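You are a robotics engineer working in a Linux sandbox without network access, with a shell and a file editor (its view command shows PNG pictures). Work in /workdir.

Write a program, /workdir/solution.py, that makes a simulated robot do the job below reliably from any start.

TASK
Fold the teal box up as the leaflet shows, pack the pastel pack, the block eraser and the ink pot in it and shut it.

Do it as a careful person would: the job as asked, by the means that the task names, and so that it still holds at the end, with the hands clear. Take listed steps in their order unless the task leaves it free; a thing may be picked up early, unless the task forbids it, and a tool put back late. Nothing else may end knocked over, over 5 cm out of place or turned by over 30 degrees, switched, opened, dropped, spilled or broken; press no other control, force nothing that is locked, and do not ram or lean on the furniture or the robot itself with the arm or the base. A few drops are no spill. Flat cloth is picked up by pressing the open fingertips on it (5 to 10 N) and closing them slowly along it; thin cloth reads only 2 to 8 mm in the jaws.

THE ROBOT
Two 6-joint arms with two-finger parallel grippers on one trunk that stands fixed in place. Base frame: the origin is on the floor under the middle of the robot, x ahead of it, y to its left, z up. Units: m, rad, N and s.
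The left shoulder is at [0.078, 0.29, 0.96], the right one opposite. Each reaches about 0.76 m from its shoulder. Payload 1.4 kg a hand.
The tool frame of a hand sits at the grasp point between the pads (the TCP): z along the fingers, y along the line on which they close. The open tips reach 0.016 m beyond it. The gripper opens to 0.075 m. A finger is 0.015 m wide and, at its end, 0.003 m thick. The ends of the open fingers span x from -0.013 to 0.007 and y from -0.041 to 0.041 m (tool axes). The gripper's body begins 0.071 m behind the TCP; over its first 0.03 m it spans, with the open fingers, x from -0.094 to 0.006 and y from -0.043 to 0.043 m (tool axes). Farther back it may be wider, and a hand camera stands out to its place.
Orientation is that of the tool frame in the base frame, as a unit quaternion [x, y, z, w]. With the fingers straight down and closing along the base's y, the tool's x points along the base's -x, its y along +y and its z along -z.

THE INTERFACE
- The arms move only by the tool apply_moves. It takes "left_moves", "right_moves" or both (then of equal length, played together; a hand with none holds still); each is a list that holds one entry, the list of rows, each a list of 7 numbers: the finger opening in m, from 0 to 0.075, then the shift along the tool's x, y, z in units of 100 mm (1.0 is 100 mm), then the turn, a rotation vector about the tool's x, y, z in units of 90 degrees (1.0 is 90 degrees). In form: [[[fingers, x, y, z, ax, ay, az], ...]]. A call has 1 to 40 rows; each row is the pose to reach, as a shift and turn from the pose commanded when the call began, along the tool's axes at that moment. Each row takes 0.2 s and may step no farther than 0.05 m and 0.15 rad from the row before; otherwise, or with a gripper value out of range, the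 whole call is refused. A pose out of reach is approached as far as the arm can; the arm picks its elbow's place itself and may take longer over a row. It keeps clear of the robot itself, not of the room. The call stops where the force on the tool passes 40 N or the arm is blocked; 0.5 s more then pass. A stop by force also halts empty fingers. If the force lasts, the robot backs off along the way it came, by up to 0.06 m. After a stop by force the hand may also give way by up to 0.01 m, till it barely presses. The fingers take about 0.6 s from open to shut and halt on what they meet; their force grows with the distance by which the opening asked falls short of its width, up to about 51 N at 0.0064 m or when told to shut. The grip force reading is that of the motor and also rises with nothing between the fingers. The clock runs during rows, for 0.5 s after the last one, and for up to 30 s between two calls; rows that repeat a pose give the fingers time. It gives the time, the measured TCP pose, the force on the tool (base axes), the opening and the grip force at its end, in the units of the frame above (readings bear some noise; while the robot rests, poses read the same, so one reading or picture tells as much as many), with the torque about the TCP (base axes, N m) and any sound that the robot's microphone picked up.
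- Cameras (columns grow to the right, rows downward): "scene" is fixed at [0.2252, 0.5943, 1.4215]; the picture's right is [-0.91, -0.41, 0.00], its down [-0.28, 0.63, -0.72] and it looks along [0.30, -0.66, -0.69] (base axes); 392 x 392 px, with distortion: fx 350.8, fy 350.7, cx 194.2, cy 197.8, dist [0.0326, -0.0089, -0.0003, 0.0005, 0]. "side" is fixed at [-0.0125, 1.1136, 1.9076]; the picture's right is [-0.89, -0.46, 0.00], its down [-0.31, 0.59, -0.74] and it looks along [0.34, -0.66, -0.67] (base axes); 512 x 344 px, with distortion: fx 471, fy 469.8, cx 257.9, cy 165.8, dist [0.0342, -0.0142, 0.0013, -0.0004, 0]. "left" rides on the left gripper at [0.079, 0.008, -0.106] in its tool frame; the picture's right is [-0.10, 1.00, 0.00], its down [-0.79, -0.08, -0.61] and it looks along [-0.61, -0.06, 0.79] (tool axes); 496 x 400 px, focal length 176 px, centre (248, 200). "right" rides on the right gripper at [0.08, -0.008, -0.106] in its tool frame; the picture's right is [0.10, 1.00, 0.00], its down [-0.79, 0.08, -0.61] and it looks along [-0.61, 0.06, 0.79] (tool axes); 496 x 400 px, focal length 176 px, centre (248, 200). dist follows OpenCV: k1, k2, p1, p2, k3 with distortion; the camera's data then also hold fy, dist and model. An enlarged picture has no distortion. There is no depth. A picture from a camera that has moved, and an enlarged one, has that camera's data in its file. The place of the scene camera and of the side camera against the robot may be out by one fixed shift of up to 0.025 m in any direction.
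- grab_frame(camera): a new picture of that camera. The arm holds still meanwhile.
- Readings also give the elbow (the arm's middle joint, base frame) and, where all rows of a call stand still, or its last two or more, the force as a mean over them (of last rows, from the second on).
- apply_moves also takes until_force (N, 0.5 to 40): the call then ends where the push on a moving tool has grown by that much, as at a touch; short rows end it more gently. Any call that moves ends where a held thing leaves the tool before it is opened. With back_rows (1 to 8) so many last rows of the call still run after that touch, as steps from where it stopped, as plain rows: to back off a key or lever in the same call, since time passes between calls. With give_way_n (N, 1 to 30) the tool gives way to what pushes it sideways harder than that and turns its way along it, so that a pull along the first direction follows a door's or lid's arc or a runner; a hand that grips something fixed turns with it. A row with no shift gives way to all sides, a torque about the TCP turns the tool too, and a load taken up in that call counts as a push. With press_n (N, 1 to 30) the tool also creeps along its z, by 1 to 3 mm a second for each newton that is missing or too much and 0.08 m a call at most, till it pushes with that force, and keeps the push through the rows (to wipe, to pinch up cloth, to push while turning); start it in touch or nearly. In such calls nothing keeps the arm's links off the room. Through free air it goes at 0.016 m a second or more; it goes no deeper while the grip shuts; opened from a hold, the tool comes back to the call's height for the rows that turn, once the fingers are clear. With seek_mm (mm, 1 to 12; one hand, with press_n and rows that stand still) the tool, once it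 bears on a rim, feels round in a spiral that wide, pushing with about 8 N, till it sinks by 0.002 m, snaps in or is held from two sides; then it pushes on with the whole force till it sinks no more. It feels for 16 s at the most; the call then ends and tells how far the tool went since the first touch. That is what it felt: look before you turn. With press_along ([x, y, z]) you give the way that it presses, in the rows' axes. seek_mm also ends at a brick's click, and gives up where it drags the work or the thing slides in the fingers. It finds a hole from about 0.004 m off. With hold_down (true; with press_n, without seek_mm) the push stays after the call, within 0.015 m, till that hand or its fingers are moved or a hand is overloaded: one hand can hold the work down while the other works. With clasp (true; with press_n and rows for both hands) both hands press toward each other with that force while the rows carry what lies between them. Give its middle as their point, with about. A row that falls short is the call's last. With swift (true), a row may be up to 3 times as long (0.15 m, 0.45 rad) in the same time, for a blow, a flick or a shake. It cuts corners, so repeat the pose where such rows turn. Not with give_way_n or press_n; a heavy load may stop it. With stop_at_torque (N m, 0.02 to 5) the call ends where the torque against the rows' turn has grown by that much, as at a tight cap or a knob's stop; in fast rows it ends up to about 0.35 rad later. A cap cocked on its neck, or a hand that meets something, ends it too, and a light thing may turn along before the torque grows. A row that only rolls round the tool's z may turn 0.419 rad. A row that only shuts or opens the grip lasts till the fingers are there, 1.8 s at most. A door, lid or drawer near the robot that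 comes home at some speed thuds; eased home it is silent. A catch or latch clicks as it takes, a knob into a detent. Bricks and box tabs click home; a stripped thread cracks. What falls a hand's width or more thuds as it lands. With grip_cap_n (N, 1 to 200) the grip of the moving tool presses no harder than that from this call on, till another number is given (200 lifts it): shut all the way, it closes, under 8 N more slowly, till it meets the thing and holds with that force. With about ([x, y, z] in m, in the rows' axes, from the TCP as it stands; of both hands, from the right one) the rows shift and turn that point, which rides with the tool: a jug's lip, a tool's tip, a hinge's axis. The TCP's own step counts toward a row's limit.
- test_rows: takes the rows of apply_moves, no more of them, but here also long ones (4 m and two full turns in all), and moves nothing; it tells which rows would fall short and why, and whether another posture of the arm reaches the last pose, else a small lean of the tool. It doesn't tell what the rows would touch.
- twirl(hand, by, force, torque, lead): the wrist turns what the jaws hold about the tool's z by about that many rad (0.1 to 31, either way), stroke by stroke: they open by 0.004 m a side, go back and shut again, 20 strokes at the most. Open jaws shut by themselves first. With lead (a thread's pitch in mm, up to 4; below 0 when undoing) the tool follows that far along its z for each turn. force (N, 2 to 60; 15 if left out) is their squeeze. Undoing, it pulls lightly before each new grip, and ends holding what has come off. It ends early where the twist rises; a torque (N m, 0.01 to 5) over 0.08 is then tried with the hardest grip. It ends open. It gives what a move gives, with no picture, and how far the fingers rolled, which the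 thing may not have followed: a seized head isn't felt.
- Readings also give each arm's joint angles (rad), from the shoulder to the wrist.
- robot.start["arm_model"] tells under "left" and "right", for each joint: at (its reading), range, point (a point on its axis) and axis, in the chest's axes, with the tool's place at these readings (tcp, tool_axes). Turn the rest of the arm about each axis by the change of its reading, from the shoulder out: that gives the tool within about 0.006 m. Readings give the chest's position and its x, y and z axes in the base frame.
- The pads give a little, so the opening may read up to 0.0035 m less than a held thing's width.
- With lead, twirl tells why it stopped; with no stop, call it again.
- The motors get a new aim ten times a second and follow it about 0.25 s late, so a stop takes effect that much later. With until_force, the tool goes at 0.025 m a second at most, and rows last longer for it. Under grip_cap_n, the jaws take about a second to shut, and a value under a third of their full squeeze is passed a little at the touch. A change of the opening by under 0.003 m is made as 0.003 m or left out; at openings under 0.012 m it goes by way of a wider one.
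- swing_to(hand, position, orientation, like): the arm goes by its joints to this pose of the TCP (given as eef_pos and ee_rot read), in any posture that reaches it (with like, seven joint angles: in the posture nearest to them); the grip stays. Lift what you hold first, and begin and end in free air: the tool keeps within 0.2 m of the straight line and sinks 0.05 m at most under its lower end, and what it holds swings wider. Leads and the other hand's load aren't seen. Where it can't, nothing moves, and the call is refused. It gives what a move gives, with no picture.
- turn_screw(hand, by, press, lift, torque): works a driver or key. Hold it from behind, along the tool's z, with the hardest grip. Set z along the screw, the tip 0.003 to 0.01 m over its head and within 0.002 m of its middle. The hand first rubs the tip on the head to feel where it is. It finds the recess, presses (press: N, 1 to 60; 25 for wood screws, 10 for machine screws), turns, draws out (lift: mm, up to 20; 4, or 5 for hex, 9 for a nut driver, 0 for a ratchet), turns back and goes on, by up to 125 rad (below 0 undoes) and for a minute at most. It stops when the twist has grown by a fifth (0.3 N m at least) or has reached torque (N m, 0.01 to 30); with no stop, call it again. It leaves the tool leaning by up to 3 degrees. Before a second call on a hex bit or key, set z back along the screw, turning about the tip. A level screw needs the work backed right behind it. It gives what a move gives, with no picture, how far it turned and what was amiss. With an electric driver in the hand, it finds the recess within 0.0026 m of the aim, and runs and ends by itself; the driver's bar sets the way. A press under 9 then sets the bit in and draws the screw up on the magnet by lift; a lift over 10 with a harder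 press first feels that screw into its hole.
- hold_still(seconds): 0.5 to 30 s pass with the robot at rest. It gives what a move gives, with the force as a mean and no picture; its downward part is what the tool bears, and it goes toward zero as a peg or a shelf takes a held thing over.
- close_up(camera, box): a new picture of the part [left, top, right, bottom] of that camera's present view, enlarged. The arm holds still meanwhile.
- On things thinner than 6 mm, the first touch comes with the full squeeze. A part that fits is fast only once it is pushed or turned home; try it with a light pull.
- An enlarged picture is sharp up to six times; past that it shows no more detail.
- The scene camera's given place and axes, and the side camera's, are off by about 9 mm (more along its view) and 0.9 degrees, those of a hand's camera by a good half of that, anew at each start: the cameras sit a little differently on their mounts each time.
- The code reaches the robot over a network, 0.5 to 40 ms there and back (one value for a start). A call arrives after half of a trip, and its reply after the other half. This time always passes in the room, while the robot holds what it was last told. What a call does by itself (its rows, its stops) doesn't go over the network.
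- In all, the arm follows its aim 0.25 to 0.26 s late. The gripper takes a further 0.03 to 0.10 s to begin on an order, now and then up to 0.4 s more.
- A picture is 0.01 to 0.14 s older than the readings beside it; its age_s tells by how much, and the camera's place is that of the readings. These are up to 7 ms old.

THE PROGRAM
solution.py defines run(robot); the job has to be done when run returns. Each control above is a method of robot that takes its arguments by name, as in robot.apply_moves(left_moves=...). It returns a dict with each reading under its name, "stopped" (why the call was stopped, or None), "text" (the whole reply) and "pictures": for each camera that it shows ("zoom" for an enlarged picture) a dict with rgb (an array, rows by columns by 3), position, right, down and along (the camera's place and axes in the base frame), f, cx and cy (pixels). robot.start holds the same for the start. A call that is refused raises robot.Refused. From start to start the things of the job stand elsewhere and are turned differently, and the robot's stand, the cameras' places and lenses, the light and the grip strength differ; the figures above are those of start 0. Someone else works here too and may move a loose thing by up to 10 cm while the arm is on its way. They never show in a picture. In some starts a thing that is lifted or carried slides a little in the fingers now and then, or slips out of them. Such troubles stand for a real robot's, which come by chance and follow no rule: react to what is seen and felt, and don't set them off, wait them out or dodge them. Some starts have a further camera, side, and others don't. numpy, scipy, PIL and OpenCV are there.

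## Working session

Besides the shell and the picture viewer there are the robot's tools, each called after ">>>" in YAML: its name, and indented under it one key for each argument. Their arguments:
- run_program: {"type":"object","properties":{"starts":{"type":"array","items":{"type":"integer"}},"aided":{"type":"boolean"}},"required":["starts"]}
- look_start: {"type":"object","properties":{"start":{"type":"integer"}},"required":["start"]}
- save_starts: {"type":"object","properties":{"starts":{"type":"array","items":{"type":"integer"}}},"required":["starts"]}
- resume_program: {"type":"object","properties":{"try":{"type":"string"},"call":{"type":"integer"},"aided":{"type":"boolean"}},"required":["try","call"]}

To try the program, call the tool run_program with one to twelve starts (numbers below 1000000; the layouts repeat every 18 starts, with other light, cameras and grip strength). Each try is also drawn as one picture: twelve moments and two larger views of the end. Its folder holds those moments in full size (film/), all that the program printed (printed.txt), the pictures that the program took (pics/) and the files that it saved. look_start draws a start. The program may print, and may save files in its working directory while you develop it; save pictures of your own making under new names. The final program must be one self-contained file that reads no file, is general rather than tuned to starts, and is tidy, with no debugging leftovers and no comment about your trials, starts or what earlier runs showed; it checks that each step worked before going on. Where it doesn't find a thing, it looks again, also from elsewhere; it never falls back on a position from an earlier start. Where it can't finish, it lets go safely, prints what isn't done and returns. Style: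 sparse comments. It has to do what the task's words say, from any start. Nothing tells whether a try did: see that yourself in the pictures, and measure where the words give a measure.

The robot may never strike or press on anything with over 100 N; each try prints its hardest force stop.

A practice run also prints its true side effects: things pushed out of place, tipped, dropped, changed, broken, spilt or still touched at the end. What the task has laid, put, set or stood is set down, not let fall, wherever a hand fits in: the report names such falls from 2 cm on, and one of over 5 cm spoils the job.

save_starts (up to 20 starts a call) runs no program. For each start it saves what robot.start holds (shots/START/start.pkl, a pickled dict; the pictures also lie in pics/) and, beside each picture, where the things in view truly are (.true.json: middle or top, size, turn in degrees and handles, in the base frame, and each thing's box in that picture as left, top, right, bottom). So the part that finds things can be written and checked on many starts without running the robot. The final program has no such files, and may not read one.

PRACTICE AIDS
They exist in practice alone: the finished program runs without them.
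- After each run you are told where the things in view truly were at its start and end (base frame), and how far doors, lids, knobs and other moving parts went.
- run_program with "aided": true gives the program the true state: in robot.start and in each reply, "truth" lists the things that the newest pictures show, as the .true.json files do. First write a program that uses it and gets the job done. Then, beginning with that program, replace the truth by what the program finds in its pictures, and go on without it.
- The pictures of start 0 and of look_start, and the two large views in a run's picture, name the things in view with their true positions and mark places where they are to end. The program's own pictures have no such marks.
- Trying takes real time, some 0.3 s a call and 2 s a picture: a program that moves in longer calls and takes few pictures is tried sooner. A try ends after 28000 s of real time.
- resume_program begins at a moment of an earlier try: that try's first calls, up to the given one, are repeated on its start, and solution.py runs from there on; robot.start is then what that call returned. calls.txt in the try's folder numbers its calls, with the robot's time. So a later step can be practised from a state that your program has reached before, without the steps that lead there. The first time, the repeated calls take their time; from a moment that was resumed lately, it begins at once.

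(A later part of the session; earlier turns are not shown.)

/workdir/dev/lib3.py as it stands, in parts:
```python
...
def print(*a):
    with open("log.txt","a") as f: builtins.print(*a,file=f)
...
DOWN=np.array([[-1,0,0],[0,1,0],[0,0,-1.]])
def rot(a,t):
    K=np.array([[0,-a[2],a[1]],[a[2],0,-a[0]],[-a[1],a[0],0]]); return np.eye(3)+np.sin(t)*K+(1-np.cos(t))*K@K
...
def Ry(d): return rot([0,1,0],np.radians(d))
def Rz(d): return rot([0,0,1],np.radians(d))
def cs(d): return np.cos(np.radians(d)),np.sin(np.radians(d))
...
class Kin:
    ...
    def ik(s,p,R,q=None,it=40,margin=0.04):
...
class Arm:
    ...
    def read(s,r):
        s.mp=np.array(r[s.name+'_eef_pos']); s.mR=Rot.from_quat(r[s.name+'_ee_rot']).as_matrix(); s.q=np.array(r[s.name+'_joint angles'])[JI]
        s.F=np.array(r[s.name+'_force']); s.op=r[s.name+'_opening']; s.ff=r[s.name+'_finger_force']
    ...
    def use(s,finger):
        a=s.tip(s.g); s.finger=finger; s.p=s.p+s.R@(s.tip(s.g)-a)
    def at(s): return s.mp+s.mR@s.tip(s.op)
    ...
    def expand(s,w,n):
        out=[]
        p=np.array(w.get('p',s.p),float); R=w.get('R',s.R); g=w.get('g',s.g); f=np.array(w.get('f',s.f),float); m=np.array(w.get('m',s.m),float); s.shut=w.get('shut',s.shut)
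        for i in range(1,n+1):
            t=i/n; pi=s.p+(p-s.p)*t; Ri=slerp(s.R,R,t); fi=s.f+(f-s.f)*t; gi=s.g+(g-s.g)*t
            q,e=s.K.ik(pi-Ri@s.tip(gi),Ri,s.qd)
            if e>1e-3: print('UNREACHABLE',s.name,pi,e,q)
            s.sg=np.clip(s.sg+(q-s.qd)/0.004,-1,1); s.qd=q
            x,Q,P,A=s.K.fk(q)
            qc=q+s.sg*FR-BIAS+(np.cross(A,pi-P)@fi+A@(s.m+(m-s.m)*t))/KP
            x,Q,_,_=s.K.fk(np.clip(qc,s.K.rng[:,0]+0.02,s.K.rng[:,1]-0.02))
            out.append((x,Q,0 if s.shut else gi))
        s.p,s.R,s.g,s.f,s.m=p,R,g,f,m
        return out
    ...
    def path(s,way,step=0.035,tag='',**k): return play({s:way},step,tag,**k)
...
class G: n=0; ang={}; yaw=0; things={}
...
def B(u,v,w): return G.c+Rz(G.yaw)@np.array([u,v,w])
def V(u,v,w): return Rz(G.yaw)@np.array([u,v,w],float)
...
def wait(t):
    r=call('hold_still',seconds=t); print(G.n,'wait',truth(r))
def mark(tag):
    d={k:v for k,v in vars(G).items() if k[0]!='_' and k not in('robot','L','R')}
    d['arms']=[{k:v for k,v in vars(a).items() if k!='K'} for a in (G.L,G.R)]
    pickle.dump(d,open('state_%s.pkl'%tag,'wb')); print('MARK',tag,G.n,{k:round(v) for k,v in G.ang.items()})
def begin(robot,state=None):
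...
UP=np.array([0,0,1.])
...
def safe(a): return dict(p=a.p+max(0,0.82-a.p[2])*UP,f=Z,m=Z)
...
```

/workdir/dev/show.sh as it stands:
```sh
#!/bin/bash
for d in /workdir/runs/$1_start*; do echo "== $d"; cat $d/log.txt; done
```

```bash
cd /workdir && dev/show.sh 019
```

```text
== /workdir/runs/019_start0
1  r e[-1 -3 -1] F[1 1 1] op75.0 | 
2 down l e[-6  5 -3] F[-2 -1 29] op74.5 | 
3 close l e[-6  8 -2] F[-1  3 27] op60.8 | box [0.411, 0.108, 0.741] -85.0 t0
d 0.016800000000000002 tilt -1.6373149139241063
4 lift12 l e[0 1 1] F[-3  2 22] op60.2 | LS 12
   rot 8.388059396275054 8.692082829368418 g nominal 0.06053373780731583 ff 10.9
5 lift28 l e[2 3 3] F[-2  0 22] op44.8 | box [0.411, 0.109, 0.741] -85.0 t0 LS 6
   rot 20.363489780720588 20.36454791824685 g nominal 0.059359832557737545 ff 0.2
SLIP
6 off l e[ 1  3 -1] F[ 1 -1 -1] op74.5 | 
7 down r e[-7  0 -5] F[-1 -1 26] op75.0 | 
8 close r e[-7  0 -5] F[ 0 -2 24] op58.8 | box [0.411, 0.108, 0.741] -85.0 t0
d 0.0148 tilt -3.4284311803563425
9 lift12 r e[0 1 1] F[-1 -2 20] op58.2 | RS 13
   rot 8.60512838931062 8.987820202974644 g nominal 0.05855748829309287 ff 10.5
UNREACHABLE right [0.412 0.026 0.74 ] 0.006466951497932489 [0.699 1.47  0.302 1.496 1.714 0.636]
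UNREACHABLE right [0.412 0.026 0.74 ] 0.03685498100962959 [0.714 1.42  0.399 1.489 1.754 0.657]
UNREACHABLE right [0.412 0.026 0.74 ] 0.05181043167908691 [0.729 1.384 0.475 1.433 1.793 0.68 ]
10 lift28 r e[ 3 -2  2] F[-1  2 17] op24.4 | box [0.412, 0.107, 0.741] -85.0 t0 RS 4
   rot 16.146978447459915 21.0582091145855 g nominal 0.05748905065261964 ff 0.0
SLIP
UNREACHABLE right [0.412 0.026 0.74 ] 0.053490839143401525 [0.722 1.381 0.475 1.456 1.794 0.674]
UNREACHABLE right [0.412 0.026 0.74 ] 0.045856497200611274 [0.716 1.368 0.496 1.471 1.795 0.667]
UNREACHABLE right [0.412 0.026 0.74 ] 0.04585649849174582 [0.716 1.368 0.496 1.471 1.795 0.667]
UNREACHABLE right [0.412 0.026 0.74 ] 0.04585649849175246 [0.716 1.368 0.496 1.471 1.795 0.667]
UNREACHABLE right [0.412 0.026 0.74 ] 0.045856498491758844 [0.716 1.368 0.496 1.471 1.795 0.667]
UNREACHABLE right [0.412 0.026 0.74 ] 0.045856498491759164 [0.716 1.368 0.496 1.471 1.795 0.667]
UNREACHABLE right [0.412 0.026 0.74 ] 0.04585649849176224 [0.716 1.368 0.496 1.471 1.795 0.667]
UNREACHABLE right [0.412 0.026 0.767] 0.06665919415765405 [0.716 1.314 0.496 1.482 1.795 0.667]
UNREACHABLE right [0.412 0.026 0.794] 0.08061408769164619 [0.716 1.26  0.496 1.471 1.795 0.667]
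UNREACHABLE right [0.412 0.026 0.82 ] 0.09387281150570696 [0.716 1.206 0.496 1.454 1.796 0.666]
UNREACHABLE right [ 0.41  -0.003  0.832] 0.056613826469314045 [0.661 1.228 0.404 1.496 1.767 0.618]
11 off r e[ 1 -2 -1] F[2 0 0] op75.0 | box [0.411, 0.106, 0.742] -85.0 t0
== /workdir/runs/019_start13
1  r e[1 0 0] F[1 0 0] op75.0 | 
2 down l e[-1 -4 -4] F[ 1 -5 23] op74.5 | 
3 close l e[ 0  7 -5] F[ 0  3 21] op55.8 | box [0.393, 0.17, 0.741] -108.0 t0
d 0.011800000000000005 tilt -1.1668527578331418
4 lift12 l e[0 1 2] F[ 1  1 19] op55.3 | LS 11
   rot 9.023374757272164 9.470825946649438 g nominal 0.05559629905490098 ff 7.3
5 lift28 l e[2 3 5] F[ 0 -2 19] op32.5 | box [0.393, 0.171, 0.741] -108.0 t0 LS 0
   rot 20.907462613423597 22.18738424142022 g nominal 0.05470002541521082 ff 0.0
SLIP
6 off l e[ 0 -1  3] F[-3 -2  0] op74.5 | 
7 down r e[-3 -9 -4] F[ 0  1 27] op74.5 | 
8 close r e[ -4 -28  -6] F[ 0 -4 25] op49.0 | box [0.393, 0.169, 0.741] -108.0 t0
d 0.0050000000000000044 tilt 2.7761766012834492
9 lift12 r e[-11  -1   8] F[-2 -4 21] op48.5 | RS 13
   rot 11.088193631622202 10.781909609214383 g nominal 0.04890178876404088 ff 6.8
UNREACHABLE right [0.355 0.066 0.739] 0.04182720085053499 [0.83  1.464 0.324 1.496 1.681 1.179]
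UNREACHABLE right [0.355 0.066 0.739] 0.08757524138161961 [0.839 1.385 0.475 1.496 1.703 1.196]
UNREACHABLE right [0.355 0.066 0.739] 0.09720562323180752 [0.847 1.387 0.475 1.44  1.723 1.213]
UNREACHABLE right [0.355 0.066 0.739] 0.10697667820608274 [0.855 1.388 0.475 1.407 1.742 1.23 ]
10 lift28 r e[-13  -4  10] F[-2 -3 25] op31.5 | box [0.393, 0.17, 0.741] -108.0 t0 RS 1
   rot 13.564962024332313 25.224224203134277 g nominal 0.0484716096375799 ff 0.1
SLIP
UNREACHABLE right [0.355 0.066 0.739] 0.11132111817585458 [0.851 1.382 0.475 1.423 1.744 1.226]
UNREACHABLE right [0.355 0.066 0.739] 0.11574607409222963 [0.847 1.377 0.475 1.443 1.746 1.222]
UNREACHABLE right [0.355 0.066 0.739] 0.11574607412205819 [0.847 1.377 0.475 1.443 1.746 1.222]
UNREACHABLE right [0.355 0.066 0.739] 0.11574607412205741 [0.847 1.377 0.475 1.443 1.746 1.222]
UNREACHABLE right [0.355 0.066 0.739] 0.11574607412205838 [0.847 1.377 0.475 1.443 1.746 1.222]
UNREACHABLE right [0.355 0.066 0.739] 0.11574607412205769 [0.847 1.377 0.475 1.443 1.746 1.222]
UNREACHABLE right [0.355 0.066 0.739] 0.11574607412205741 [0.847 1.377 0.475 1.443 1.746 1.222]
UNREACHABLE right [0.355 0.066 0.766] 0.13114548413040872 [0.847 1.319 0.475 1.447 1.746 1.222]
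UNREACHABLE right [0.355 0.066 0.793] 0.14594897409625748 [0.847 1.26  0.475 1.445 1.746 1.222]
UNREACHABLE right [0.355 0.066 0.819] 0.16005222089349336 [0.847 1.2   0.475 1.439 1.746 1.222]
UNREACHABLE right [0.341 0.041 0.833] 0.12406795813647441 [0.824 1.285 0.241 1.496 1.734 1.118]
11 off r e[-1 -5  5] F[0 1 0] op75.0 | box [0.4, 0.177, 0.742] -106.0 t0
== /workdir/runs/019_start15
1  r e[-4 -1  1] F[1 0 0] op75.0 | 
2 down l e[-8  3 -5] F[ 1  0 26] op75.0 | 
3 close l e[-8  5 -4] F[ 0  4 23] op58.3 | box [0.398, 0.134, 0.741] -80.0 t0
d 0.0143 tilt -2.939689662571759
4 lift12 l e[0 3 0] F[-2 -1 20] op49.0 | box [0.399, 0.134, 0.741] -80.0 t0
   rot 8.994378952849946 9.064899431019668 g nominal 0.05806368004840393 ff 0.0
5 lift28 l e[1 6 1] F[-2 -1 18] op26.0 | box [0.398, 0.136, 0.741] -80.0 t0
   rot 20.179388758081743 21.238727820934145 g nominal 0.05702272574030177 ff 0.0
SLIP
6 off l e[ 0  1 -1] F[1 0 0] op75.0 | box [0.398, 0.137, 0.742] -80.0 t0
7 down r e[-8 -2 -6] F[-1  0 27] op74.7 | 
8 close r e[-7 -3 -4] F[-1 -2 24] op63.5 | box [0.399, 0.134, 0.741] -80.0 t0
d 0.019500000000000003 tilt -1.1342899431540268
9 lift12 r e[0 1 1] F[-2 -1 21] op63.2 | RS 11
   rot 7.545708784080214 8.322187679896285 g nominal 0.0632040448298937 ff 12.5
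UNREACHABLE right [0.406 0.051 0.741] 0.003238061919075224 [0.765 1.491 0.242 1.496 1.77  0.599]
UNREACHABLE right [0.406 0.051 0.741] 0.027113555098075955 [0.779 1.386 0.457 1.417 1.808 0.617]
UNREACHABLE right [0.406 0.051 0.741] 0.03785442189789376 [0.793 1.379 0.475 1.391 1.846 0.636]
10 lift28 r e[ 2 -8  3] F[-2  1 17] op21.7 | box [0.4, 0.13, 0.741] -80.0 t0 RS 0
   rot 14.895505368853902 19.494798183638228 g nominal 0.061898207319323224 ff 0.0
SLIP
UNREACHABLE right [0.406 0.051 0.741] 0.03890680386556655 [0.788 1.377 0.475 1.402 1.846 0.632]
UNREACHABLE right [0.406 0.051 0.741] 0.04000103578749996 [0.783 1.375 0.475 1.415 1.847 0.627]
UNREACHABLE right [0.406 0.051 0.741] 0.04000103578749974 [0.783 1.375 0.475 1.415 1.847 0.627]
UNREACHABLE right [0.406 0.051 0.741] 0.04000103578750021 [0.783 1.375 0.475 1.415 1.847 0.627]
UNREACHABLE right [0.406 0.051 0.741] 0.04000103578750004 [0.783 1.375 0.475 1.415 1.847 0.627]
UNREACHABLE right [0.406 0.051 0.741] 0.04000103578749987 [0.783 1.375 0.475 1.415 1.847 0.627]
UNREACHABLE right [0.406 0.051 0.741] 0.040001035787499944 [0.783 1.375 0.475 1.415 1.847 0.627]
UNREACHABLE right [0.406 0.051 0.767] 0.05416783281180432 [0.783 1.322 0.475 1.43  1.847 0.627]
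UNREACHABLE right [0.406 0.051 0.794] 0.06773623933337666 [0.784 1.268 0.475 1.431 1.847 0.626]
UNREACHABLE right [0.406 0.051 0.821] 0.08061507620498581 [0.784 1.214 0.475 1.425 1.848 0.625]
UNREACHABLE right [0.407 0.022 0.832] 0.06034102868047782 [0.724 1.293 0.258 1.496 1.808 0.59 ]
11 off r e[-1 -3 -2] F[3 0 0] op74.7 | box [0.399, 0.129, 0.742] -80.0 t0
== /workdir/runs/019_start17
1  r e[ 1 -1  1] F[1 0 1] op75.0 | 
2 down l e[-8  4 -8] F[ 0 -5 25] op74.5 | 
3 close l e[-6  6 -7] F[-2  2 23] op57.5 | box [0.39, 0.122, 0.741] -77.0 t0
d 0.013500000000000005 tilt -1.6368362460864259
4 lift12 l e[ 0 -1  1] F[ 0  1 22] op56.8 | LS 13
   rot 8.819336114801377 9.190990382531156 g nominal 0.057273810329606684 ff 13.2
5 lift28 l e[ 0 -1  1] F[-1  1 21] op53.6 | LS 29
   rot 21.24396624384023 21.533774924123488 g nominal 0.05627780859554151 ff 9.9
6 lift46 l e[-1  3  1] F[ 0  0 22] op46.2 | LS 45
   rot 35.59121967824319 35.688901939688655 g nominal 0.054254070299888914 ff 6.2
7 lift64 l e[-3  9  0] F[-1  4 20] op38.8 | box [0.39, 0.121, 0.741] -77.0 t0 LS 52
   rot 51.003196713951624 50.33790357148939 g nominal 0.0513715380574246 ff 15.4
SLIP
UNREACHABLE left [0.365 0.203 0.792] 0.018017154262223292 [0.474 0.994 1.249 1.496 2.157 0.918]
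UNREACHABLE left [0.365 0.203 0.818] 0.04221959913048626 [0.474 0.95  1.215 1.496 2.157 0.918]
8 off l e[0 3 1] F[ 1  1 -1] op74.5 | box [0.391, 0.12, 0.742] -77.0 t0 LS 22
9 down r e[-7 -2 -6] F[-1  1 30] op74.6 | 
10 close r e[-6 -2 -4] F[-1 -2 27] op66.0 | box [0.391, 0.117, 0.741] -77.0 t0
d 0.022000000000000006 tilt -1.1974373182011442
11 lift12 r e[1 0 2] F[-2 -3 23] op65.5 | RS 11
   rot 7.243239905405396 8.00652234094207 g nominal 0.0656787161493025 ff 14.4
UNREACHABLE right [0.405 0.035 0.741] 0.0010292710942266545 [0.734 1.464 0.304 1.496 1.744 0.527]
UNREACHABLE right [0.405 0.035 0.741] 0.025570644286003606 [0.749 1.451 0.328 1.496 1.783 0.546]
UNREACHABLE right [0.405 0.035 0.741] 0.03643559516917498 [0.763 1.362 0.511 1.429 1.82  0.566]
12 lift28 r e[ 0 -1  4] F[ 0 -1 22] op62.1 | RS 24
   rot 16.588780549118542 18.750895766070453 g nominal 0.06426030298539592 ff 10.2
UNREACHABLE right [0.405 0.035 0.741] 0.04650654045299878 [0.784 1.366 0.511 1.39  1.875 0.598]
UNREACHABLE right [0.405 0.035 0.741] 0.05456756632273487 [0.805 1.371 0.511 1.373 1.929 0.63 ]
UNREACHABLE right [0.405 0.035 0.741] 0.06334738100000901 [0.825 1.376 0.511 1.363 1.981 0.664]
13 lift46 r e[ 0 -6  4] F[ 0 -1 27] op55.8 | RS 35
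   rot 25.757948711160886 31.05341299661751 g nominal 0.06135844363417817 ff 10.6
UNREACHABLE right [0.405 0.035 0.741] 0.07283636023460462 [0.844 1.383 0.511 1.357 2.031 0.7  ]
UNREACHABLE right [0.405 0.035 0.741] 0.08304435266832243 [0.862 1.39  0.511 1.353 2.08  0.738]
UNREACHABLE right [0.405 0.035 0.741] 0.09399995339921803 [0.88  1.399 0.511 1.35  2.126 0.778]
14 lift64 r e[  3 -15   6] F[-3 -2 30] op46.4 | RS 38
   rot 34.335341595424055 43.76589750995346 g nominal 0.05717242814664822 ff 10.4
SLIP
UNREACHABLE right [0.405 0.035 0.741] 0.09523920465196453 [0.876 1.393 0.511 1.352 2.129 0.774]
UNREACHABLE right [0.405 0.035 0.741] 0.09653469147335379 [0.871 1.388 0.511 1.355 2.131 0.77 ]
UNREACHABLE right [0.405 0.035 0.741] 0.09653492121209109 [0.871 1.388 0.511 1.355 2.131 0.77 ]
UNREACHABLE right [0.405 0.035 0.741] 0.09653492127661766 [0.871 1.388 0.511 1.355 2.131 0.77 ]
UNREACHABLE right [0.405 0.035 0.741] 0.09653492127663031 [0.871 1.388 0.511 1.355 2.131 0.77 ]
UNREACHABLE right [0.405 0.035 0.741] 0.09653492127663098 [0.871 1.388 0.511 1.355 2.131 0.77 ]
UNREACHABLE right [0.405 0.035 0.741] 0.09653492127663042 [0.871 1.388 0.511 1.355 2.131 0.77 ]
UNREACHABLE right [0.405 0.035 0.741] 0.09653492127662958 [0.871 1.388 0.511 1.355 2.131 0.77 ]
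UNREACHABLE right [0.405 0.035 0.768] 0.10940422017211326 [0.871 1.335 0.511 1.361 2.132 0.769]
UNREACHABLE right [0.405 0.035 0.795] 0.12213612684447521 [0.872 1.281 0.511 1.365 2.133 0.767]
UNREACHABLE right [0.405 0.035 0.821] 0.13447724010290654 [0.872 1.226 0.511 1.367 2.134 0.765]
UNREACHABLE right [0.407 0.007 0.833] 0.13020888068354658 [0.802 1.187 0.511 1.409 2.064 0.705]
UNREACHABLE right [ 0.409 -0.021  0.844] 0.11725629283945124 [0.723 1.106 0.589 1.496 1.984 0.632]
UNREACHABLE right [ 0.411 -0.049  0.856] 0.02506107980606685 [0.634 1.021 0.728 1.496 1.896 0.562]
15 off r e[ 1 -4 -2] F[2 0 1] op75.0 | box [0.392, 0.119, 0.742] -77.0 t0 RS 16
```

```bash
cd /workdir
python3 - <<'E'
s=open('dev/lib3.py').read()
s=s.replace("if e>1e-3: print('UNREACHABLE',s.name,pi,e,q)","if e>2e-3: print('UNREACHABLE',s.name,pi,e,q); raise SystemExit")
s+='''
def fits(a,poses,margin=0.1):
    q=None
    for p,R in poses:
        q,e=a.K.ik(p-0.016*R[:,2],R,q,margin=margin)
        if e>1e-3: return False
    return True
def choose(poses,hands=None,pitches=range(0,50,5)):
    for t in pitches:
        for a in hands or (G.L,G.R):
            if fits(a,poses(t)): return a,t
    print('NO FIT'); raise SystemExit
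def facing(R):
    return R if R[0,0]<0.2 else R@Rz(180)
def park(a):
    s=1 if a is G.L else -1
    return [safe(a),dict(p=np.array([0.3,s*0.33,0.92]),R=DOWN,step=0.048)]
'''
open('dev/lib3.py','w').write(s)
E
cat > dev/p2.py <<'E'
def side(s,P=18,N=26):
    n=V(0,s,0); Lw=0.044; ax=np.cross(n,UP)
    H=B(0,s*0.1015,0.003)
    ori=lambda t,phi: rot(ax,np.radians(phi))@Rz(G.yaw)@Ry(-t)@DOWN
    a,t=choose(lambda t:[(H+0.02*n+0.06*UP,ori(t,-3)),(H+0.02*n,ori(t,-3)),(H,ori(t,45)),(H+0.05*UP,ori(t,30))])
    print('SIDE',s,a.name,t)
    R=ori(t,-2.5)
    a.use(-1 if R[:,1]@n>0 else 1)
    F1=H-0.018*n
    for k in range(3):
        a.path([safe(a),dict(p=F1+0.06*UP,R=R,g=0.075),dict(p=F1+0.002*UP,step=0.02),dict(f=-(N+4)*UP,m=-5*0.075*ax)],tag='down')
        a.path([dict(g=0.062,shut=True,n=6)],tag='close',grip_cap_n=P)
        g=a.op; d=g-Lw; ok=False
        if g>0.047:
            a.p=a.at(); R0=a.mR.copy(); a.R=R0.copy(); a.g=g; H=a.p+d*n
            way=[]
            for th in [3,6,9,12,15,18,22,26,30,35,40]:
                c,sn=cs(th); phi=np.arctan2(Lw*sn,d+Lw*c)
                way.append(dict(R=rot(ax,phi)@R0,g=np.hypot(Lw*sn,d+Lw*c),f=-N*UP,m=0.1*max(0,1-th/20)*ax))
            a.path(way,tag='lift d=%.0f'%(d*1e3))
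            ok=a.op>0.040
        a.path([dict(g=0.075,shut=False,n=2),dict(f=Z,m=Z),dict(p=a.p+0.012*UP)],tag='off')
        if ok: break
    d=0.025; F1=H-d*n
    a.path([dict(p=F1+0.012*UP,R=R),dict(p=F1+0.002*UP),dict(f=-15*UP)],tag='down2')
    a.path([dict(g=0.066,shut=True,n=5)],tag='close2',grip_cap_n=8)
    d=a.op-0.041; H=a.at()+d*n; F1=H-d*n; a.g=a.op
    way=[]
    for phi in np.arange(5,41,5):
        c,sn=cs(phi); x=min(0.98,(0.014+d*sn)/Lw)
        way.append(dict(p=F1,R=rot(ax,np.radians(phi))@R,g=Lw*np.sqrt(1-x*x)+d*c))
    a.path(way,tag='turn')
    a.path([dict(p=H-0.004*n+0.001*UP,g=0.003,f=-4*UP,n=5),dict(R=ori(t,45),n=2)],tag='pinch',grip_cap_n=15)
    wait(4)
    a.path([dict(R=ori(t,10),f=-2*UP),dict(g=0.05,shut=False,p=H-0.025*n+0.008*UP,f=Z,n=2),dict(p=H-0.025*n+0.07*UP)],tag='off')
    return a
E
cat > dev/e14.py <<'E'
def main(robot):
    L,R=begin(robot)
    R.path(park(R))
    side(1); side(-1); mark('sides')
E
cat dev/lib3.py dev/p2.py dev/e14.py > solution.py
```

```text
(no output)
```

>>> run_program:
  starts: [0,13,15,17]
  aided: true

```text
start 0: the program ran to its end; ended at 67 s after 25 calls; force stops 1, the hardest at 40 N; side effects: none; picture: runs/020_start0/film.png
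truly, at the start (base frame, m): teal box middle [0.411, 0.104, 0.741], turned -85.0 degrees; pastel pack middle [0.433, -0.11, 0.748], turned -36.0 degrees; teal box inside top [0.413, 0.104, 0.743], turned -85.0 degrees; block eraser middle [0.319, -0.12, 0.748], turned 38.0 degrees; ink pot middle [0.638, -0.056, 0.755], turned 167.0 degrees; teal box wall top middle [0.301, 0.094, 0.741], turned to -0.0 degrees (shut 90.0, open 0.0); teal box front wall middle [0.326, 0.096, 0.741], turned to -0.0 degrees (shut 90.0, open 0.0); teal box inner wall middle [0.276, 0.092, 0.741], turned to 0.0 degrees (shut 90.0, open 0.0); teal box left front ear middle [0.313, 0.219, 0.741], turned to -0.0 degrees (shut 90.0, open 0.0); teal box right front ear middle [0.334, -0.026, 0.741], turned to -0.0 degrees (shut 90.0, open 0.0); teal box left side middle [0.4, 0.227, 0.741], turned to 0.0 degrees (shut 90.0, open 0.0); teal box right side middle [0.422, -0.019, 0.741], turned to 0.0 degrees (shut 90.0, open 0.0); teal box back wall middle [0.496, 0.111, 0.741], turned to -0.0 degrees (shut 90.0, open 0.0); teal box left back ear middle [0.485, 0.234, 0.741], turned to 0.0 degrees (shut 90.0, open 0.0); teal box right back ear middle [0.506, -0.011, 0.741], turned to 0.0 degrees (shut 90.0, open 0.0); teal box lid middle [0.577, 0.118, 0.741], turned to -0.0 degrees (shut 90.0, open 0.0)
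truly, at the end (base frame, m): teal box middle [0.415, 0.102, 0.742], turned -84.0 degrees; pastel pack middle [0.434, -0.111, 0.748], turned -36.0 degrees; teal box inside top [0.417, 0.102, 0.743], turned -84.0 degrees; block eraser middle [0.319, -0.12, 0.748], turned 38.0 degrees; ink pot middle [0.638, -0.056, 0.755], turned 167.0 degrees; teal box right side middle [0.429, -0.02, 0.748], turned to 18.8 degrees (shut 90.0, open 0.0); teal box right front ear middle [0.341, -0.029, 0.748], turned to 0.0 degrees (shut 90.0, open 0.0); teal box right back ear middle [0.513, -0.01, 0.749], turned to 0.3 degrees (shut 90.0, open 0.0); teal box front wall middle [0.33, 0.092, 0.742], turned to 0.0 degrees (shut 90.0, open 0.0); teal box back wall middle [0.501, 0.111, 0.742], turned to -0.0 degrees (shut 90.0, open 0.0); teal box wall top middle [0.305, 0.09, 0.742], turned to -0.0 degrees (shut 90.0, open 0.0); teal box inner wall middle [0.281, 0.087, 0.742], turned to -0.0 degrees (shut 90.0, open 0.0); teal box right lid wing middle [0.596, 0.007, 0.742], turned to 0.0 degrees (shut 90.0, open 0.0); teal box lid middle [0.581, 0.119, 0.742], turned to 0.0 degrees (shut 90.0, open 0.0); teal box left side middle [0.403, 0.22, 0.753], turned to 33.5 degrees (shut 90.0, open 0.0); teal box left front ear middle [0.315, 0.211, 0.753], turned to 0.0 degrees (shut 90.0, open 0.0)
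truly, parts that move: teal box wall top turns from 90 (shut) to 0 (open) degrees: -0 at the start, -0 to -0 on the way, -0 at the end; teal box front wall turns from 90 (shut) to 0 (open) degrees: -0 at the start, -0 to 0.1 on the way, 0 at the end; teal box inner wall turns from 90 (shut) to 0 (open) degrees: 0 at the start, 0 to 0 on the way, -0 at the end; teal box left front ear turns from 90 (shut) to 0 (open) degrees: -0 at the start, -0 to -0 on the way, 0 at the end; teal box right front ear turns from 90 (shut) to 0 (open) degrees: -0 at the start, -0 to -0 on the way, 0 at the end; teal box left side turns from 90 (shut) to 0 (open) degrees: 0 at the start, 0 to 68.4 on the way, 33.5 at the end; teal box right side turns from 90 (shut) to 0 (open) degrees: 0 at the start, 0 to 55.4 on the way, 18.8 at the end; teal box back wall turns from 90 (shut) to 0 (open) degrees: -0 at the start, -0 to 0.1 on the way, -0 at the end

start 13: the program ran to its end; ended at 67 s after 25 calls; force stops 0; side effects: none; picture: runs/020_start13/film.png
truly, at the start (base frame, m): teal box middle [0.392, 0.167, 0.742], turned -108.0 degrees; pastel pack middle [0.302, -0.051, 0.748], turned 155.0 degrees; teal box inside top [0.394, 0.166, 0.743], turned -108.0 degrees; block eraser middle [0.578, -0.058, 0.748], turned -28.0 degrees; ink pot middle [0.397, -0.092, 0.755], turned 95.0 degrees; teal box front wall middle [0.311, 0.193, 0.742], turned to -0.1 degrees (shut 90.0, open 0.0); teal box wall top middle [0.287, 0.201, 0.742], turned to 0.0 degrees (shut 90.0, open 0.0); teal box inner wall middle [0.264, 0.209, 0.742], turned to 0.0 degrees (shut 90.0, open 0.0); teal box left front ear middle [0.347, 0.311, 0.742], turned to -0.0 degrees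 (shut 90.0, open 0.0); teal box left side middle [0.431, 0.284, 0.742], turned to -0.0 degrees (shut 90.0, open 0.0); teal box right front ear middle [0.27, 0.077, 0.742], turned to -0.0 degrees (shut 90.0, open 0.0); teal box back wall middle [0.474, 0.14, 0.742], turned to -0.0 degrees (shut 90.0, open 0.0); teal box right side middle [0.354, 0.05, 0.742], turned to -0.0 degrees (shut 90.0, open 0.0); teal box left back ear middle [0.511, 0.257, 0.742], turned to 0.0 degrees (shut 90.0, open 0.0); folded red t-shirt middle [0.395, 0.42, 0.771], turned -89.0 degrees; teal box right back ear middle [0.435, 0.023, 0.742], turned to 0.0 degrees (shut 90.0, open 0.0)
truly, at the end (base frame, m): teal box middle [0.392, 0.151, 0.742], turned -106.0 degrees; pastel pack middle [0.302, -0.051, 0.748], turned 155.0 degrees; teal box inside top [0.393, 0.151, 0.743], turned -106.0 degrees; block eraser middle [0.578, -0.058, 0.748], turned -28.0 degrees; ink pot middle [0.397, -0.092, 0.755], turned 95.0 degrees; teal box right side middle [0.357, 0.034, 0.748], turned to 17.5 degrees (shut 90.0, open 0.0); teal box right back ear middle [0.439, 0.01, 0.748], turned to 0.0 degrees (shut 90.0, open 0.0); teal box right front ear middle [0.273, 0.059, 0.748], turned to 0.1 degrees (shut 90.0, open 0.0); teal box back wall middle [0.474, 0.127, 0.742], turned to -0.0 degrees (shut 90.0, open 0.0); teal box front wall middle [0.309, 0.175, 0.742], turned to 0.2 degrees (shut 90.0, open 0.0); teal box wall top middle [0.285, 0.182, 0.742], turned to 0.0 degrees (shut 90.0, open 0.0); teal box right lid wing middle [0.522, -0.005, 0.742], turned to 0.0 degrees (shut 90.0, open 0.0); teal box inner wall middle [0.262, 0.189, 0.742], turned to 0.0 degrees (shut 90.0, open 0.0); teal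 box lid middle [0.551, 0.104, 0.742], turned to -0.0 degrees (shut 90.0, open 0.0); teal box left side middle [0.425, 0.266, 0.753], turned to 33.1 degrees (shut 90.0, open 0.0); teal box left back ear middle [0.507, 0.242, 0.753], turned to 0.0 degrees (shut 90.0, open 0.0)
truly, parts that move: teal box front wall turns from 90 (shut) to 0 (open) degrees: -0.1 at the start, -0.1 to 0.4 on the way, 0.2 at the end; teal box wall top turns from 90 (shut) to 0 (open) degrees: 0 at the start, 0 to 0 on the way, 0 at the end; teal box inner wall turns from 90 (shut) to 0 (open) degrees: 0 at the start, 0 to 0 on the way, 0 at the end; teal box left front ear turns from 90 (shut) to 0 (open) degrees: -0 at the start, -1.4 to -0 on the way, -1.3 at the end; teal box left side turns from 90 (shut) to 0 (open) degrees: -0 at the start, -0 to 65.1 on the way, 33.1 at the end; teal box right front ear turns from 90 (shut) to 0 (open) degrees: -0 at the start, -0 to 0.1 on the way, 0.1 at the end; teal box back wall turns from 90 (shut) to 0 (open) degrees: -0 at the start, -0 to 0.1 on the way, -0 at the end; teal box right side turns from 90 (shut) to 0 (open) degrees: -0 at the start, -0 to 17.5 on the way, 17.5 at the end

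start 15: the program ran to its end; ended at 56 s after 21 calls; force stops 0; side effects: none; picture: runs/020_start15/film.png
truly, at the start (base frame, m): teal box middle [0.399, 0.13, 0.741], turned -80.0 degrees; pastel pack middle [0.305, -0.082, 0.748], turned -77.0 degrees; teal box inside top [0.401, 0.13, 0.743], turned -80.0 degrees; block eraser middle [0.453, -0.114, 0.748], turned 121.0 degrees; ink pot middle [0.527, -0.081, 0.755], turned 158.0 degrees; teal box front wall middle [0.315, 0.114, 0.741], turned to -0.0 degrees (shut 90.0, open 0.0); teal box wall top middle [0.29, 0.11, 0.741], turned to -0.0 degrees (shut 90.0, open 0.0); teal box inner wall middle [0.266, 0.105, 0.741], turned to 0.0 degrees (shut 90.0, open 0.0); teal box left front ear middle [0.29, 0.235, 0.741], turned to -0.0 degrees (shut 90.0, open 0.0); teal box right front ear middle [0.335, -0.007, 0.741], turned to -0.0 degrees (shut 90.0, open 0.0); teal box left side middle [0.377, 0.251, 0.741], turned to 0.0 degrees (shut 90.0, open 0.0); teal box right side middle [0.421, 0.009, 0.741], turned to 0.0 degrees (shut 90.0, open 0.0); teal box back wall middle [0.483, 0.145, 0.741], turned to -0.0 degrees (shut 90.0, open 0.0); teal box left back ear middle [0.461, 0.266, 0.741], turned to 0.0 degrees (shut 90.0, open 0.0); teal box right back ear middle [0.505, 0.024, 0.741], turned to 0.0 degrees (shut 90.0, open 0.0); teal box lid middle [0.562, 0.16, 0.741], turned to -0.0 degrees (shut 90.0, open 0.0)
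truly, at the end (base frame, m): teal box middle [0.402, 0.131, 0.742], turned -78.0 degrees; pastel pack middle [0.305, -0.082, 0.748], turned -77.0 degrees; teal box inside top [0.404, 0.131, 0.743], turned -78.0 degrees; block eraser middle [0.453, -0.114, 0.748], turned 121.0 degrees; ink pot middle [0.527, -0.081, 0.755], turned 158.0 degrees; teal box right side middle [0.428, 0.012, 0.75], turned to 23.7 degrees (shut 90.0, open 0.0); teal box right back ear middle [0.511, 0.03, 0.75], turned to 0.2 degrees (shut 90.0, open 0.0); teal box right front ear middle [0.342, -0.006, 0.75], turned to 0.0 degrees (shut 90.0, open 0.0); teal box front wall middle [0.319, 0.113, 0.742], turned to 0.1 degrees (shut 90.0, open 0.0); teal box back wall middle [0.486, 0.149, 0.742], turned to -0.0 degrees (shut 90.0, open 0.0); teal box wall top middle [0.294, 0.108, 0.742], turned to -0.0 degrees (shut 90.0, open 0.0); teal box right lid wing middle [0.591, 0.056, 0.742], turned to 0.0 degrees (shut 90.0, open 0.0); teal box inner wall middle [0.27, 0.103, 0.742], turned to -0.0 degrees (shut 90.0, open 0.0); teal box lid middle [0.565, 0.166, 0.742], turned to 0.0 degrees (shut 90.0, open 0.0); teal box left side middle [0.377, 0.248, 0.754], turned to 34.4 degrees (shut 90.0, open 0.0); teal box left back ear middle [0.461, 0.265, 0.754], turned to 0.0 degrees (shut 90.0, open 0.0)
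truly, parts that move: teal box front wall turns from 90 (shut) to 0 (open) degrees: -0 at the start, -0 to 0.1 on the way, 0.1 at the end; teal box wall top turns from 90 (shut) to 0 (open) degrees: -0 at the start, -0 to -0 on the way, -0 at the end; teal box inner wall turns from 90 (shut) to 0 (open) degrees: 0 at the start, 0 to 0 on the way, -0 at the end; teal box left front ear turns from 90 (shut) to 0 (open) degrees: -0 at the start, -0 to -0 on the way, 0 at the end; teal box right front ear turns from 90 (shut) to 0 (open) degrees: -0 at the start, -0 to -0 on the way, 0 at the end; teal box left side turns from 90 (shut) to 0 (open) degrees: 0 at the start, 0 to 66.1 on the way, 34.4 at the end; teal box right side turns from 90 (shut) to 0 (open) degrees: 0 at the start, 0 to 55.5 on the way, 23.7 at the end; teal box back wall turns from 90 (shut) to 0 (open) degrees: -0 at the start, -0 to -0 on the way, -0 at the end

start 17: the program ran to its end; ended at 57 s after 21 calls; force stops 0; side effects: none; picture: runs/020_start17/film.png
truly, at the start (base frame, m): teal box middle [0.391, 0.117, 0.741], turned -77.0 degrees; pastel pack middle [0.288, -0.115, 0.748], turned 97.0 degrees; teal box inside top [0.393, 0.117, 0.743], turned -77.0 degrees; block eraser middle [0.521, -0.116, 0.748], turned -92.0 degrees; ink pot middle [0.432, -0.088, 0.755], turned -40.0 degrees; teal box right front ear middle [0.334, -0.023, 0.741], turned to -0.0 degrees (shut 90.0, open 0.0); teal box left front ear middle [0.277, 0.216, 0.741], turned to -0.0 degrees (shut 90.0, open 0.0); teal box front wall middle [0.308, 0.097, 0.741], turned to -0.0 degrees (shut 90.0, open 0.0); teal box wall top middle [0.283, 0.091, 0.741], turned to -0.0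 degrees (shut 90.0, open 0.0); teal box inner wall middle [0.26, 0.086, 0.741], turned to 0.0 degrees (shut 90.0, open 0.0); teal box left side middle [0.362, 0.237, 0.741], turned to 0.0 degrees (shut 90.0, open 0.0); teal box right side middle [0.419, -0.003, 0.741], turned to 0.0 degrees (shut 90.0, open 0.0); teal box left back ear middle [0.445, 0.256, 0.741], turned to 0.0 degrees (shut 90.0, open 0.0); teal box back wall middle [0.474, 0.137, 0.741], turned to -0.0 degrees (shut 90.0, open 0.0); teal box right back ear middle [0.502, 0.017, 0.741], turned to 0.0 degrees (shut 90.0, open 0.0); folded red t-shirt middle [0.395, 0.42, 0.771], turned -89.0 degrees
truly, at the end (base frame, m): teal box middle [0.395, 0.125, 0.742], turned -78.0 degrees; pastel pack middle [0.288, -0.115, 0.748], turned 97.0 degrees; teal box inside top [0.397, 0.125, 0.743], turned -78.0 degrees; block eraser middle [0.521, -0.116, 0.748], turned -92.0 degrees; ink pot middle [0.432, -0.088, 0.755], turned -40.0 degrees; teal box right side middle [0.42, 0.008, 0.753], turned to 33.5 degrees (shut 90.0, open 0.0); teal box right back ear middle [0.504, 0.026, 0.753], turned to 0.1 degrees (shut 90.0, open 0.0); teal box right front ear middle [0.335, -0.011, 0.753], turned to 0.0 degrees (shut 90.0, open 0.0); teal box back wall middle [0.479, 0.143, 0.742], turned to -0.0 degrees (shut 90.0, open 0.0); teal box front wall middle [0.311, 0.106, 0.742], turned to -0.0 degrees (shut 90.0, open 0.0); teal box wall top middle [0.287, 0.101, 0.742], turned to -0.0 degrees (shut 90.0, open 0.0); teal box right lid wing middle [0.584, 0.051, 0.742], turned to 0.0 degrees (shut 90.0, open 0.0); teal box inner wall middle [0.263, 0.096, 0.742], turned to 0.0 degrees (shut 90.0, open 0.0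); teal box lid middle [0.557, 0.16, 0.742], turned to 0.0 degrees (shut 90.0, open 0.0); teal box left side middle [0.369, 0.242, 0.753], turned to 31.9 degrees (shut 90.0, open 0.0); teal box left back ear middle [0.452, 0.26, 0.753], turned to 0.1 degrees (shut 90.0, open 0.0)
truly, parts that move: teal box right front ear turns from 90 (shut) to 0 (open) degrees: -0 at the start, -0 to -0 on the way, 0 at the end; teal box left front ear turns from 90 (shut) to 0 (open) degrees: -0 at the start, -0 to -0 on the way, 0 at the end; teal box front wall turns from 90 (shut) to 0 (open) degrees: -0 at the start, -0 to 0.1 on the way, -0 at the end; teal box wall top turns from 90 (shut) to 0 (open) degrees: -0 at the start, -0 to -0 on the way, -0 at the end; teal box inner wall turns from 90 (shut) to 0 (open) degrees: 0 at the start, 0 to 0 on the way, 0 at the end; teal box left side turns from 90 (shut) to 0 (open) degrees: 0 at the start, 0 to 70 on the way, 31.9 at the end; teal box right side turns from 90 (shut) to 0 (open) degrees: 0 at the start, 0 to 64.3 on the way, 33.5 at the end; teal box left back ear turns from 90 (shut) to 0 (open) degrees: 0 at the start, 0 to 0.1 on the way, 0.1 at the end
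```

```bash
cd /workdir && dev/show.sh 020
```

```text
== /workdir/runs/020_start0
1  r e[-1 -2 -2] F[0 1 1] op75.0 | 
SIDE 1 left 0
2 down l e[-11   7  -7] F[-2 -1 32] op74.8 | 
3 close l e[-8  8 -5] F[-2  4 30] op61.0 | box [0.411, 0.108, 0.741] -85.0 t0
4 lift d=17 l e[ 4 12  7] F[ 0  1 27] op46.5 | LS 37
5 off l e[-1 12 -1] F[-1  0 -2] op74.5 | box [0.411, 0.107, 0.742] -85.0 t0 LS 16
6 down2 l e[-4  6  0] F[-2  0 22] op74.2 | 
7 close2 l e[-4  7  0] F[-2  4 17] op61.6 | box [0.411, 0.11, 0.741] -85.0 t0
8 turn l e[4 7 7] F[-1  2 16] op45.1 | box [0.411, 0.108, 0.741] -85.0 t0 LS 68
9 pinch l e[ 6 -3  9] F[-1  2 10] op37.0 | box [0.413, 0.1, 0.741] -85.0 t0 LS 65
10 wait 
11 off l e[ 8 -2  4] F[0 0 0] op49.8 | box [0.412, 0.099, 0.742] -84.0 t0 LS 34
SIDE -1 left 5
12 down l e[-14  -2  -5] F[-2  8 31] op73.9 | 
   >> stopped in row 2 (left hand): the force on the tool passed its limit at 40 N (the readings are from after the stop); the commanded pose is now the measured one
13 close l e[ -9 -10   1] F[1 0 6] op67.2 | 
14 lift d=23 l e[-3 -3 -7] F[ 0  2 24] op12.6 | box [0.413, 0.096, 0.742] -84.0 t0
15 off l e[ -8  -1 -10] F[ 0 -1  0] op75.0 | box [0.413, 0.098, 0.742] -85.0 t0
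16 down l e[-10   7  -5] F[-5  8 34] op75.0 | 
17 close l e[-7  7 -2] F[-2  0 31] op55.2 | box [0.413, 0.097, 0.741] -85.0 t0
18 lift d=11 l e[ 0 -5 -7] F[-1 -3 21] op45.1 | RS 39
19 off l e[-3 -3 -5] F[ 2  0 -1] op74.8 | box [0.413, 0.099, 0.742] -85.0 t0 RS 14
20 down2 l e[ 1 -9  0] F[-2  1 20] op74.8 | 
21 close2 l e[  3 -10   0] F[ 1 -2 17] op58.5 | box [0.413, 0.098, 0.741] -85.0 t0
22 turn l e[ 0 -5 -7] F[ 0 -4  8] op39.5 | box [0.414, 0.112, 0.742] -87.0 t0 RS 45
23 pinch l e[3 0 0] F[ 0 -1  8] op30.2 | RS 55
24 wait box [0.413, 0.113, 0.742] -87.0 t0 RS 19
25 off l e[ 5 -2 -1] F[0 0 1] op49.8 | box [0.415, 0.102, 0.742] -84.0 t0
MARK sides 25 {'LS': 34, 'RS': 19}
== /workdir/runs/020_start13
1  r e[-1 -2  2] F[ 1 -1  0] op75.0 | 
SIDE 1 left 0
2 down l e[-3 -2 -6] F[ 1 -7 30] op74.2 | 
3 close l e[-2  6 -6] F[ 1  3 27] op58.0 | box [0.393, 0.171, 0.741] -108.0 t0
4 lift d=14 l e[2 0 5] F[ 0  0 30] op52.7 | LS 40 LFE -1
5 off l e[-2  5  1] F[ 1 -1 -1] op75.0 | LS 15
6 down2 l e[-2  2  0] F[-1 -3 17] op74.5 | 
7 close2 l e[-1  9  0] F[ 0  2 17] op61.5 | box [0.394, 0.173, 0.741] -108.0 t0
8 turn l e[2 6 9] F[ 1  2 16] op43.2 | box [0.393, 0.168, 0.741] -108.0 t0 LS 62
9 pinch l e[ 1 -6 11] F[-2 -1 13] op37.2 | box [0.393, 0.164, 0.741] -108.0 t0 LS 65
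10 wait 
11 off l e[9 1 4] F[ 0  0 -1] op49.8 | box [0.393, 0.158, 0.742] -106.0 t0 LS 33
SIDE -1 left 0
12 down l e[-9 -5 -5] F[ 1 -1 32] op74.7 | 
13 close l e[-8 -6 -3] F[ 1  1 29] op53.5 | 
14 lift d=10 l e[-4 -5 -6] F[ 0  4 21] op0.0 | box [0.393, 0.154, 0.741] -106.0 t0
15 off l e[-2 -4  1] F[1 0 0] op74.7 | box [0.393, 0.155, 0.742] -106.0 t0
16 down l e[-7  2 -5] F[ 1 -1 32] op74.7 | 
17 close l e[-5  2 -3] F[ 1 -3 27] op66.8 | box [0.393, 0.154, 0.741] -106.0 t0 RS 1
18 lift d=23 l e[-1 -1 -4] F[ 0 -1 21] op49.5 | box [0.393, 0.153, 0.741] -106.0 t0 RS 8
19 off l e[-3 -3 -1] F[0 1 0] op74.7 | 
20 down2 l e[-1 -2 -1] F[ 0 -1 17] op74.7 | 
21 close2 l e[ 0  0 -1] F[ 1 -3 16] op70.5 | 
22 turn l e[-2 -5 -7] F[ 0 -2 13] op46.2 | RS 18
23 pinch l e[-2  8 -7] F[-2  1  6] op12.7 | box [0.393, 0.151, 0.741] -106.0 t0
24 wait 
25 off l e[ 8 -3  3] F[ 0  0 -1] op50.0 | box [0.392, 0.151, 0.742] -106.0 t0
MARK sides 25 {'LS': 33, 'LFE': -1, 'RS': 18}
== /workdir/runs/020_start15
1  r e[-2 -4  0] F[1 0 0] op75.0 | 
SIDE 1 left 0
2 down l e[-10   4  -6] F[ 0  0 29] op75.0 | 
3 close l e[-8  4 -5] F[ 0  3 27] op58.0 | box [0.399, 0.133, 0.741] -80.0 t0
4 lift d=14 l e[-1  5  0] F[-1 -1 25] op47.4 | LS 39
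5 off l e[-1  8 -1] F[0 0 0] op75.0 | box [0.399, 0.132, 0.742] -80.0 t0 LS 15
6 down2 l e[-3  3 -1] F[ 2 -1 19] op75.0 | 
7 close2 l e[-3  5 -1] F[-1  3 16] op63.9 | box [0.398, 0.135, 0.741] -80.0 t0 LS 16
8 turn l e[-1  7  0] F[-1  3 13] op42.2 | box [0.4, 0.128, 0.741] -80.0 t0 LS 62
9 pinch l e[-1 -7  6] F[-2  1  8] op31.6 | box [0.402, 0.123, 0.741] -79.0 t0 LS 65
10 wait 
11 off l e[ 7 -3  3] F[ 1  1 -1] op49.6 | LS 35
SIDE -1 left 0
12 down l e[-9 -1 -7] F[ 0  6 31] op74.4 | 
13 close l e[-7 -3 -6] F[ 1 -3 26] op63.5 | box [0.403, 0.12, 0.741] -79.0 t0
14 lift d=20 l e[ 0 -1  2] F[ 0 -1 24] op54.2 | RS 40
15 off l e[-3 -3  0] F[ 1 -1 -1] op75.0 | box [0.403, 0.121, 0.742] -79.0 t0 RS 15
16 down2 l e[ 2 -6  1] F[-2  3 17] op74.7 | 
17 close2 l e[ 5 -9  2] F[ 1 -4 15] op60.5 | box [0.403, 0.118, 0.741] -79.0 t0
18 turn l e[ 1 -5  3] F[ 2 -3  9] op40.9 | box [0.402, 0.129, 0.742] -79.0 t0 RS 50
19 pinch l e[1 7 3] F[-1  2 11] op38.4 | box [0.401, 0.129, 0.741] -78.0 t0 RS 55
20 wait box [0.4, 0.128, 0.741] -78.0 t0
21 off l e[ 4 -3  2] F[1 0 0] op50.5 | box [0.402, 0.131, 0.742] -78.0 t0 RS 24
MARK sides 21 {'LS': 35, 'RS': 24}
== /workdir/runs/020_start17
1  r e[-1 -2 -1] F[0 0 1] op75.0 | 
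SIDE 1 left 0
2 down l e[-9  4 -8] F[ 0 -5 29] op74.5 | 
3 close l e[-8  6 -7] F[-1  1 27] op57.6 | box [0.39, 0.122, 0.741] -77.0 t0
4 lift d=14 l e[ 0 -2  0] F[-1  0 27] op50.8 | LS 42
5 off l e[-3  7 -1] F[ 0  0 -1] op75.0 | LS 16
6 down2 l e[-4  4 -1] F[ 1 -4 18] op74.5 | 
7 close2 l e[-4  7 -1] F[ 0  2 16] op62.6 | box [0.389, 0.125, 0.741] -77.0 t0
8 turn l e[-1  1  1] F[-2  3 10] op45.9 | box [0.39, 0.122, 0.741] -77.0 t0 LS 70
9 pinch l e[-2 -9  3] F[-1  2  8] op36.0 | box [0.394, 0.114, 0.741] -77.0 t0 LS 65
10 wait 
11 off l e[ 6 -5  3] F[ 0  0 -1] op50.3 | box [0.393, 0.113, 0.742] -76.0 t0 LS 32
SIDE -1 left 0
12 down l e[-9 -3 -8] F[ 1  0 32] op74.6 | 
13 close l e[-5 -4 -6] F[ 0 -2 26] op65.1 | box [0.394, 0.111, 0.741] -76.0 t0
14 lift d=21 l e[-2  2  1] F[ 0  0 26] op58.8 | RS 43
15 off l e[-2 -3 -1] F[ 1 -1 -1] op75.0 | RS 16
16 down2 l e[ 3 -8  0] F[ 0 -1 17] op75.0 | box [0.394, 0.112, 0.741] -76.0 t0
17 close2 l e[  5 -10   1] F[ 1 -3 15] op60.2 | box [0.395, 0.109, 0.741] -76.0 t0
18 turn l e[ 1 -4  3] F[ 2 -2 10] op40.3 | box [0.393, 0.121, 0.741] -77.0 t0 RS 56
19 pinch l e[0 9 3] F[-2  3 12] op37.7 | box [0.393, 0.122, 0.741] -77.0 t0 RS 64
20 wait box [0.393, 0.121, 0.741] -76.0 t0
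21 off l e[ 4 -4  3] F[0 0 0] op49.8 | box [0.395, 0.125, 0.742] -78.0 t0 RS 34
MARK sides 21 {'LS': 32, 'RS': 34}
```

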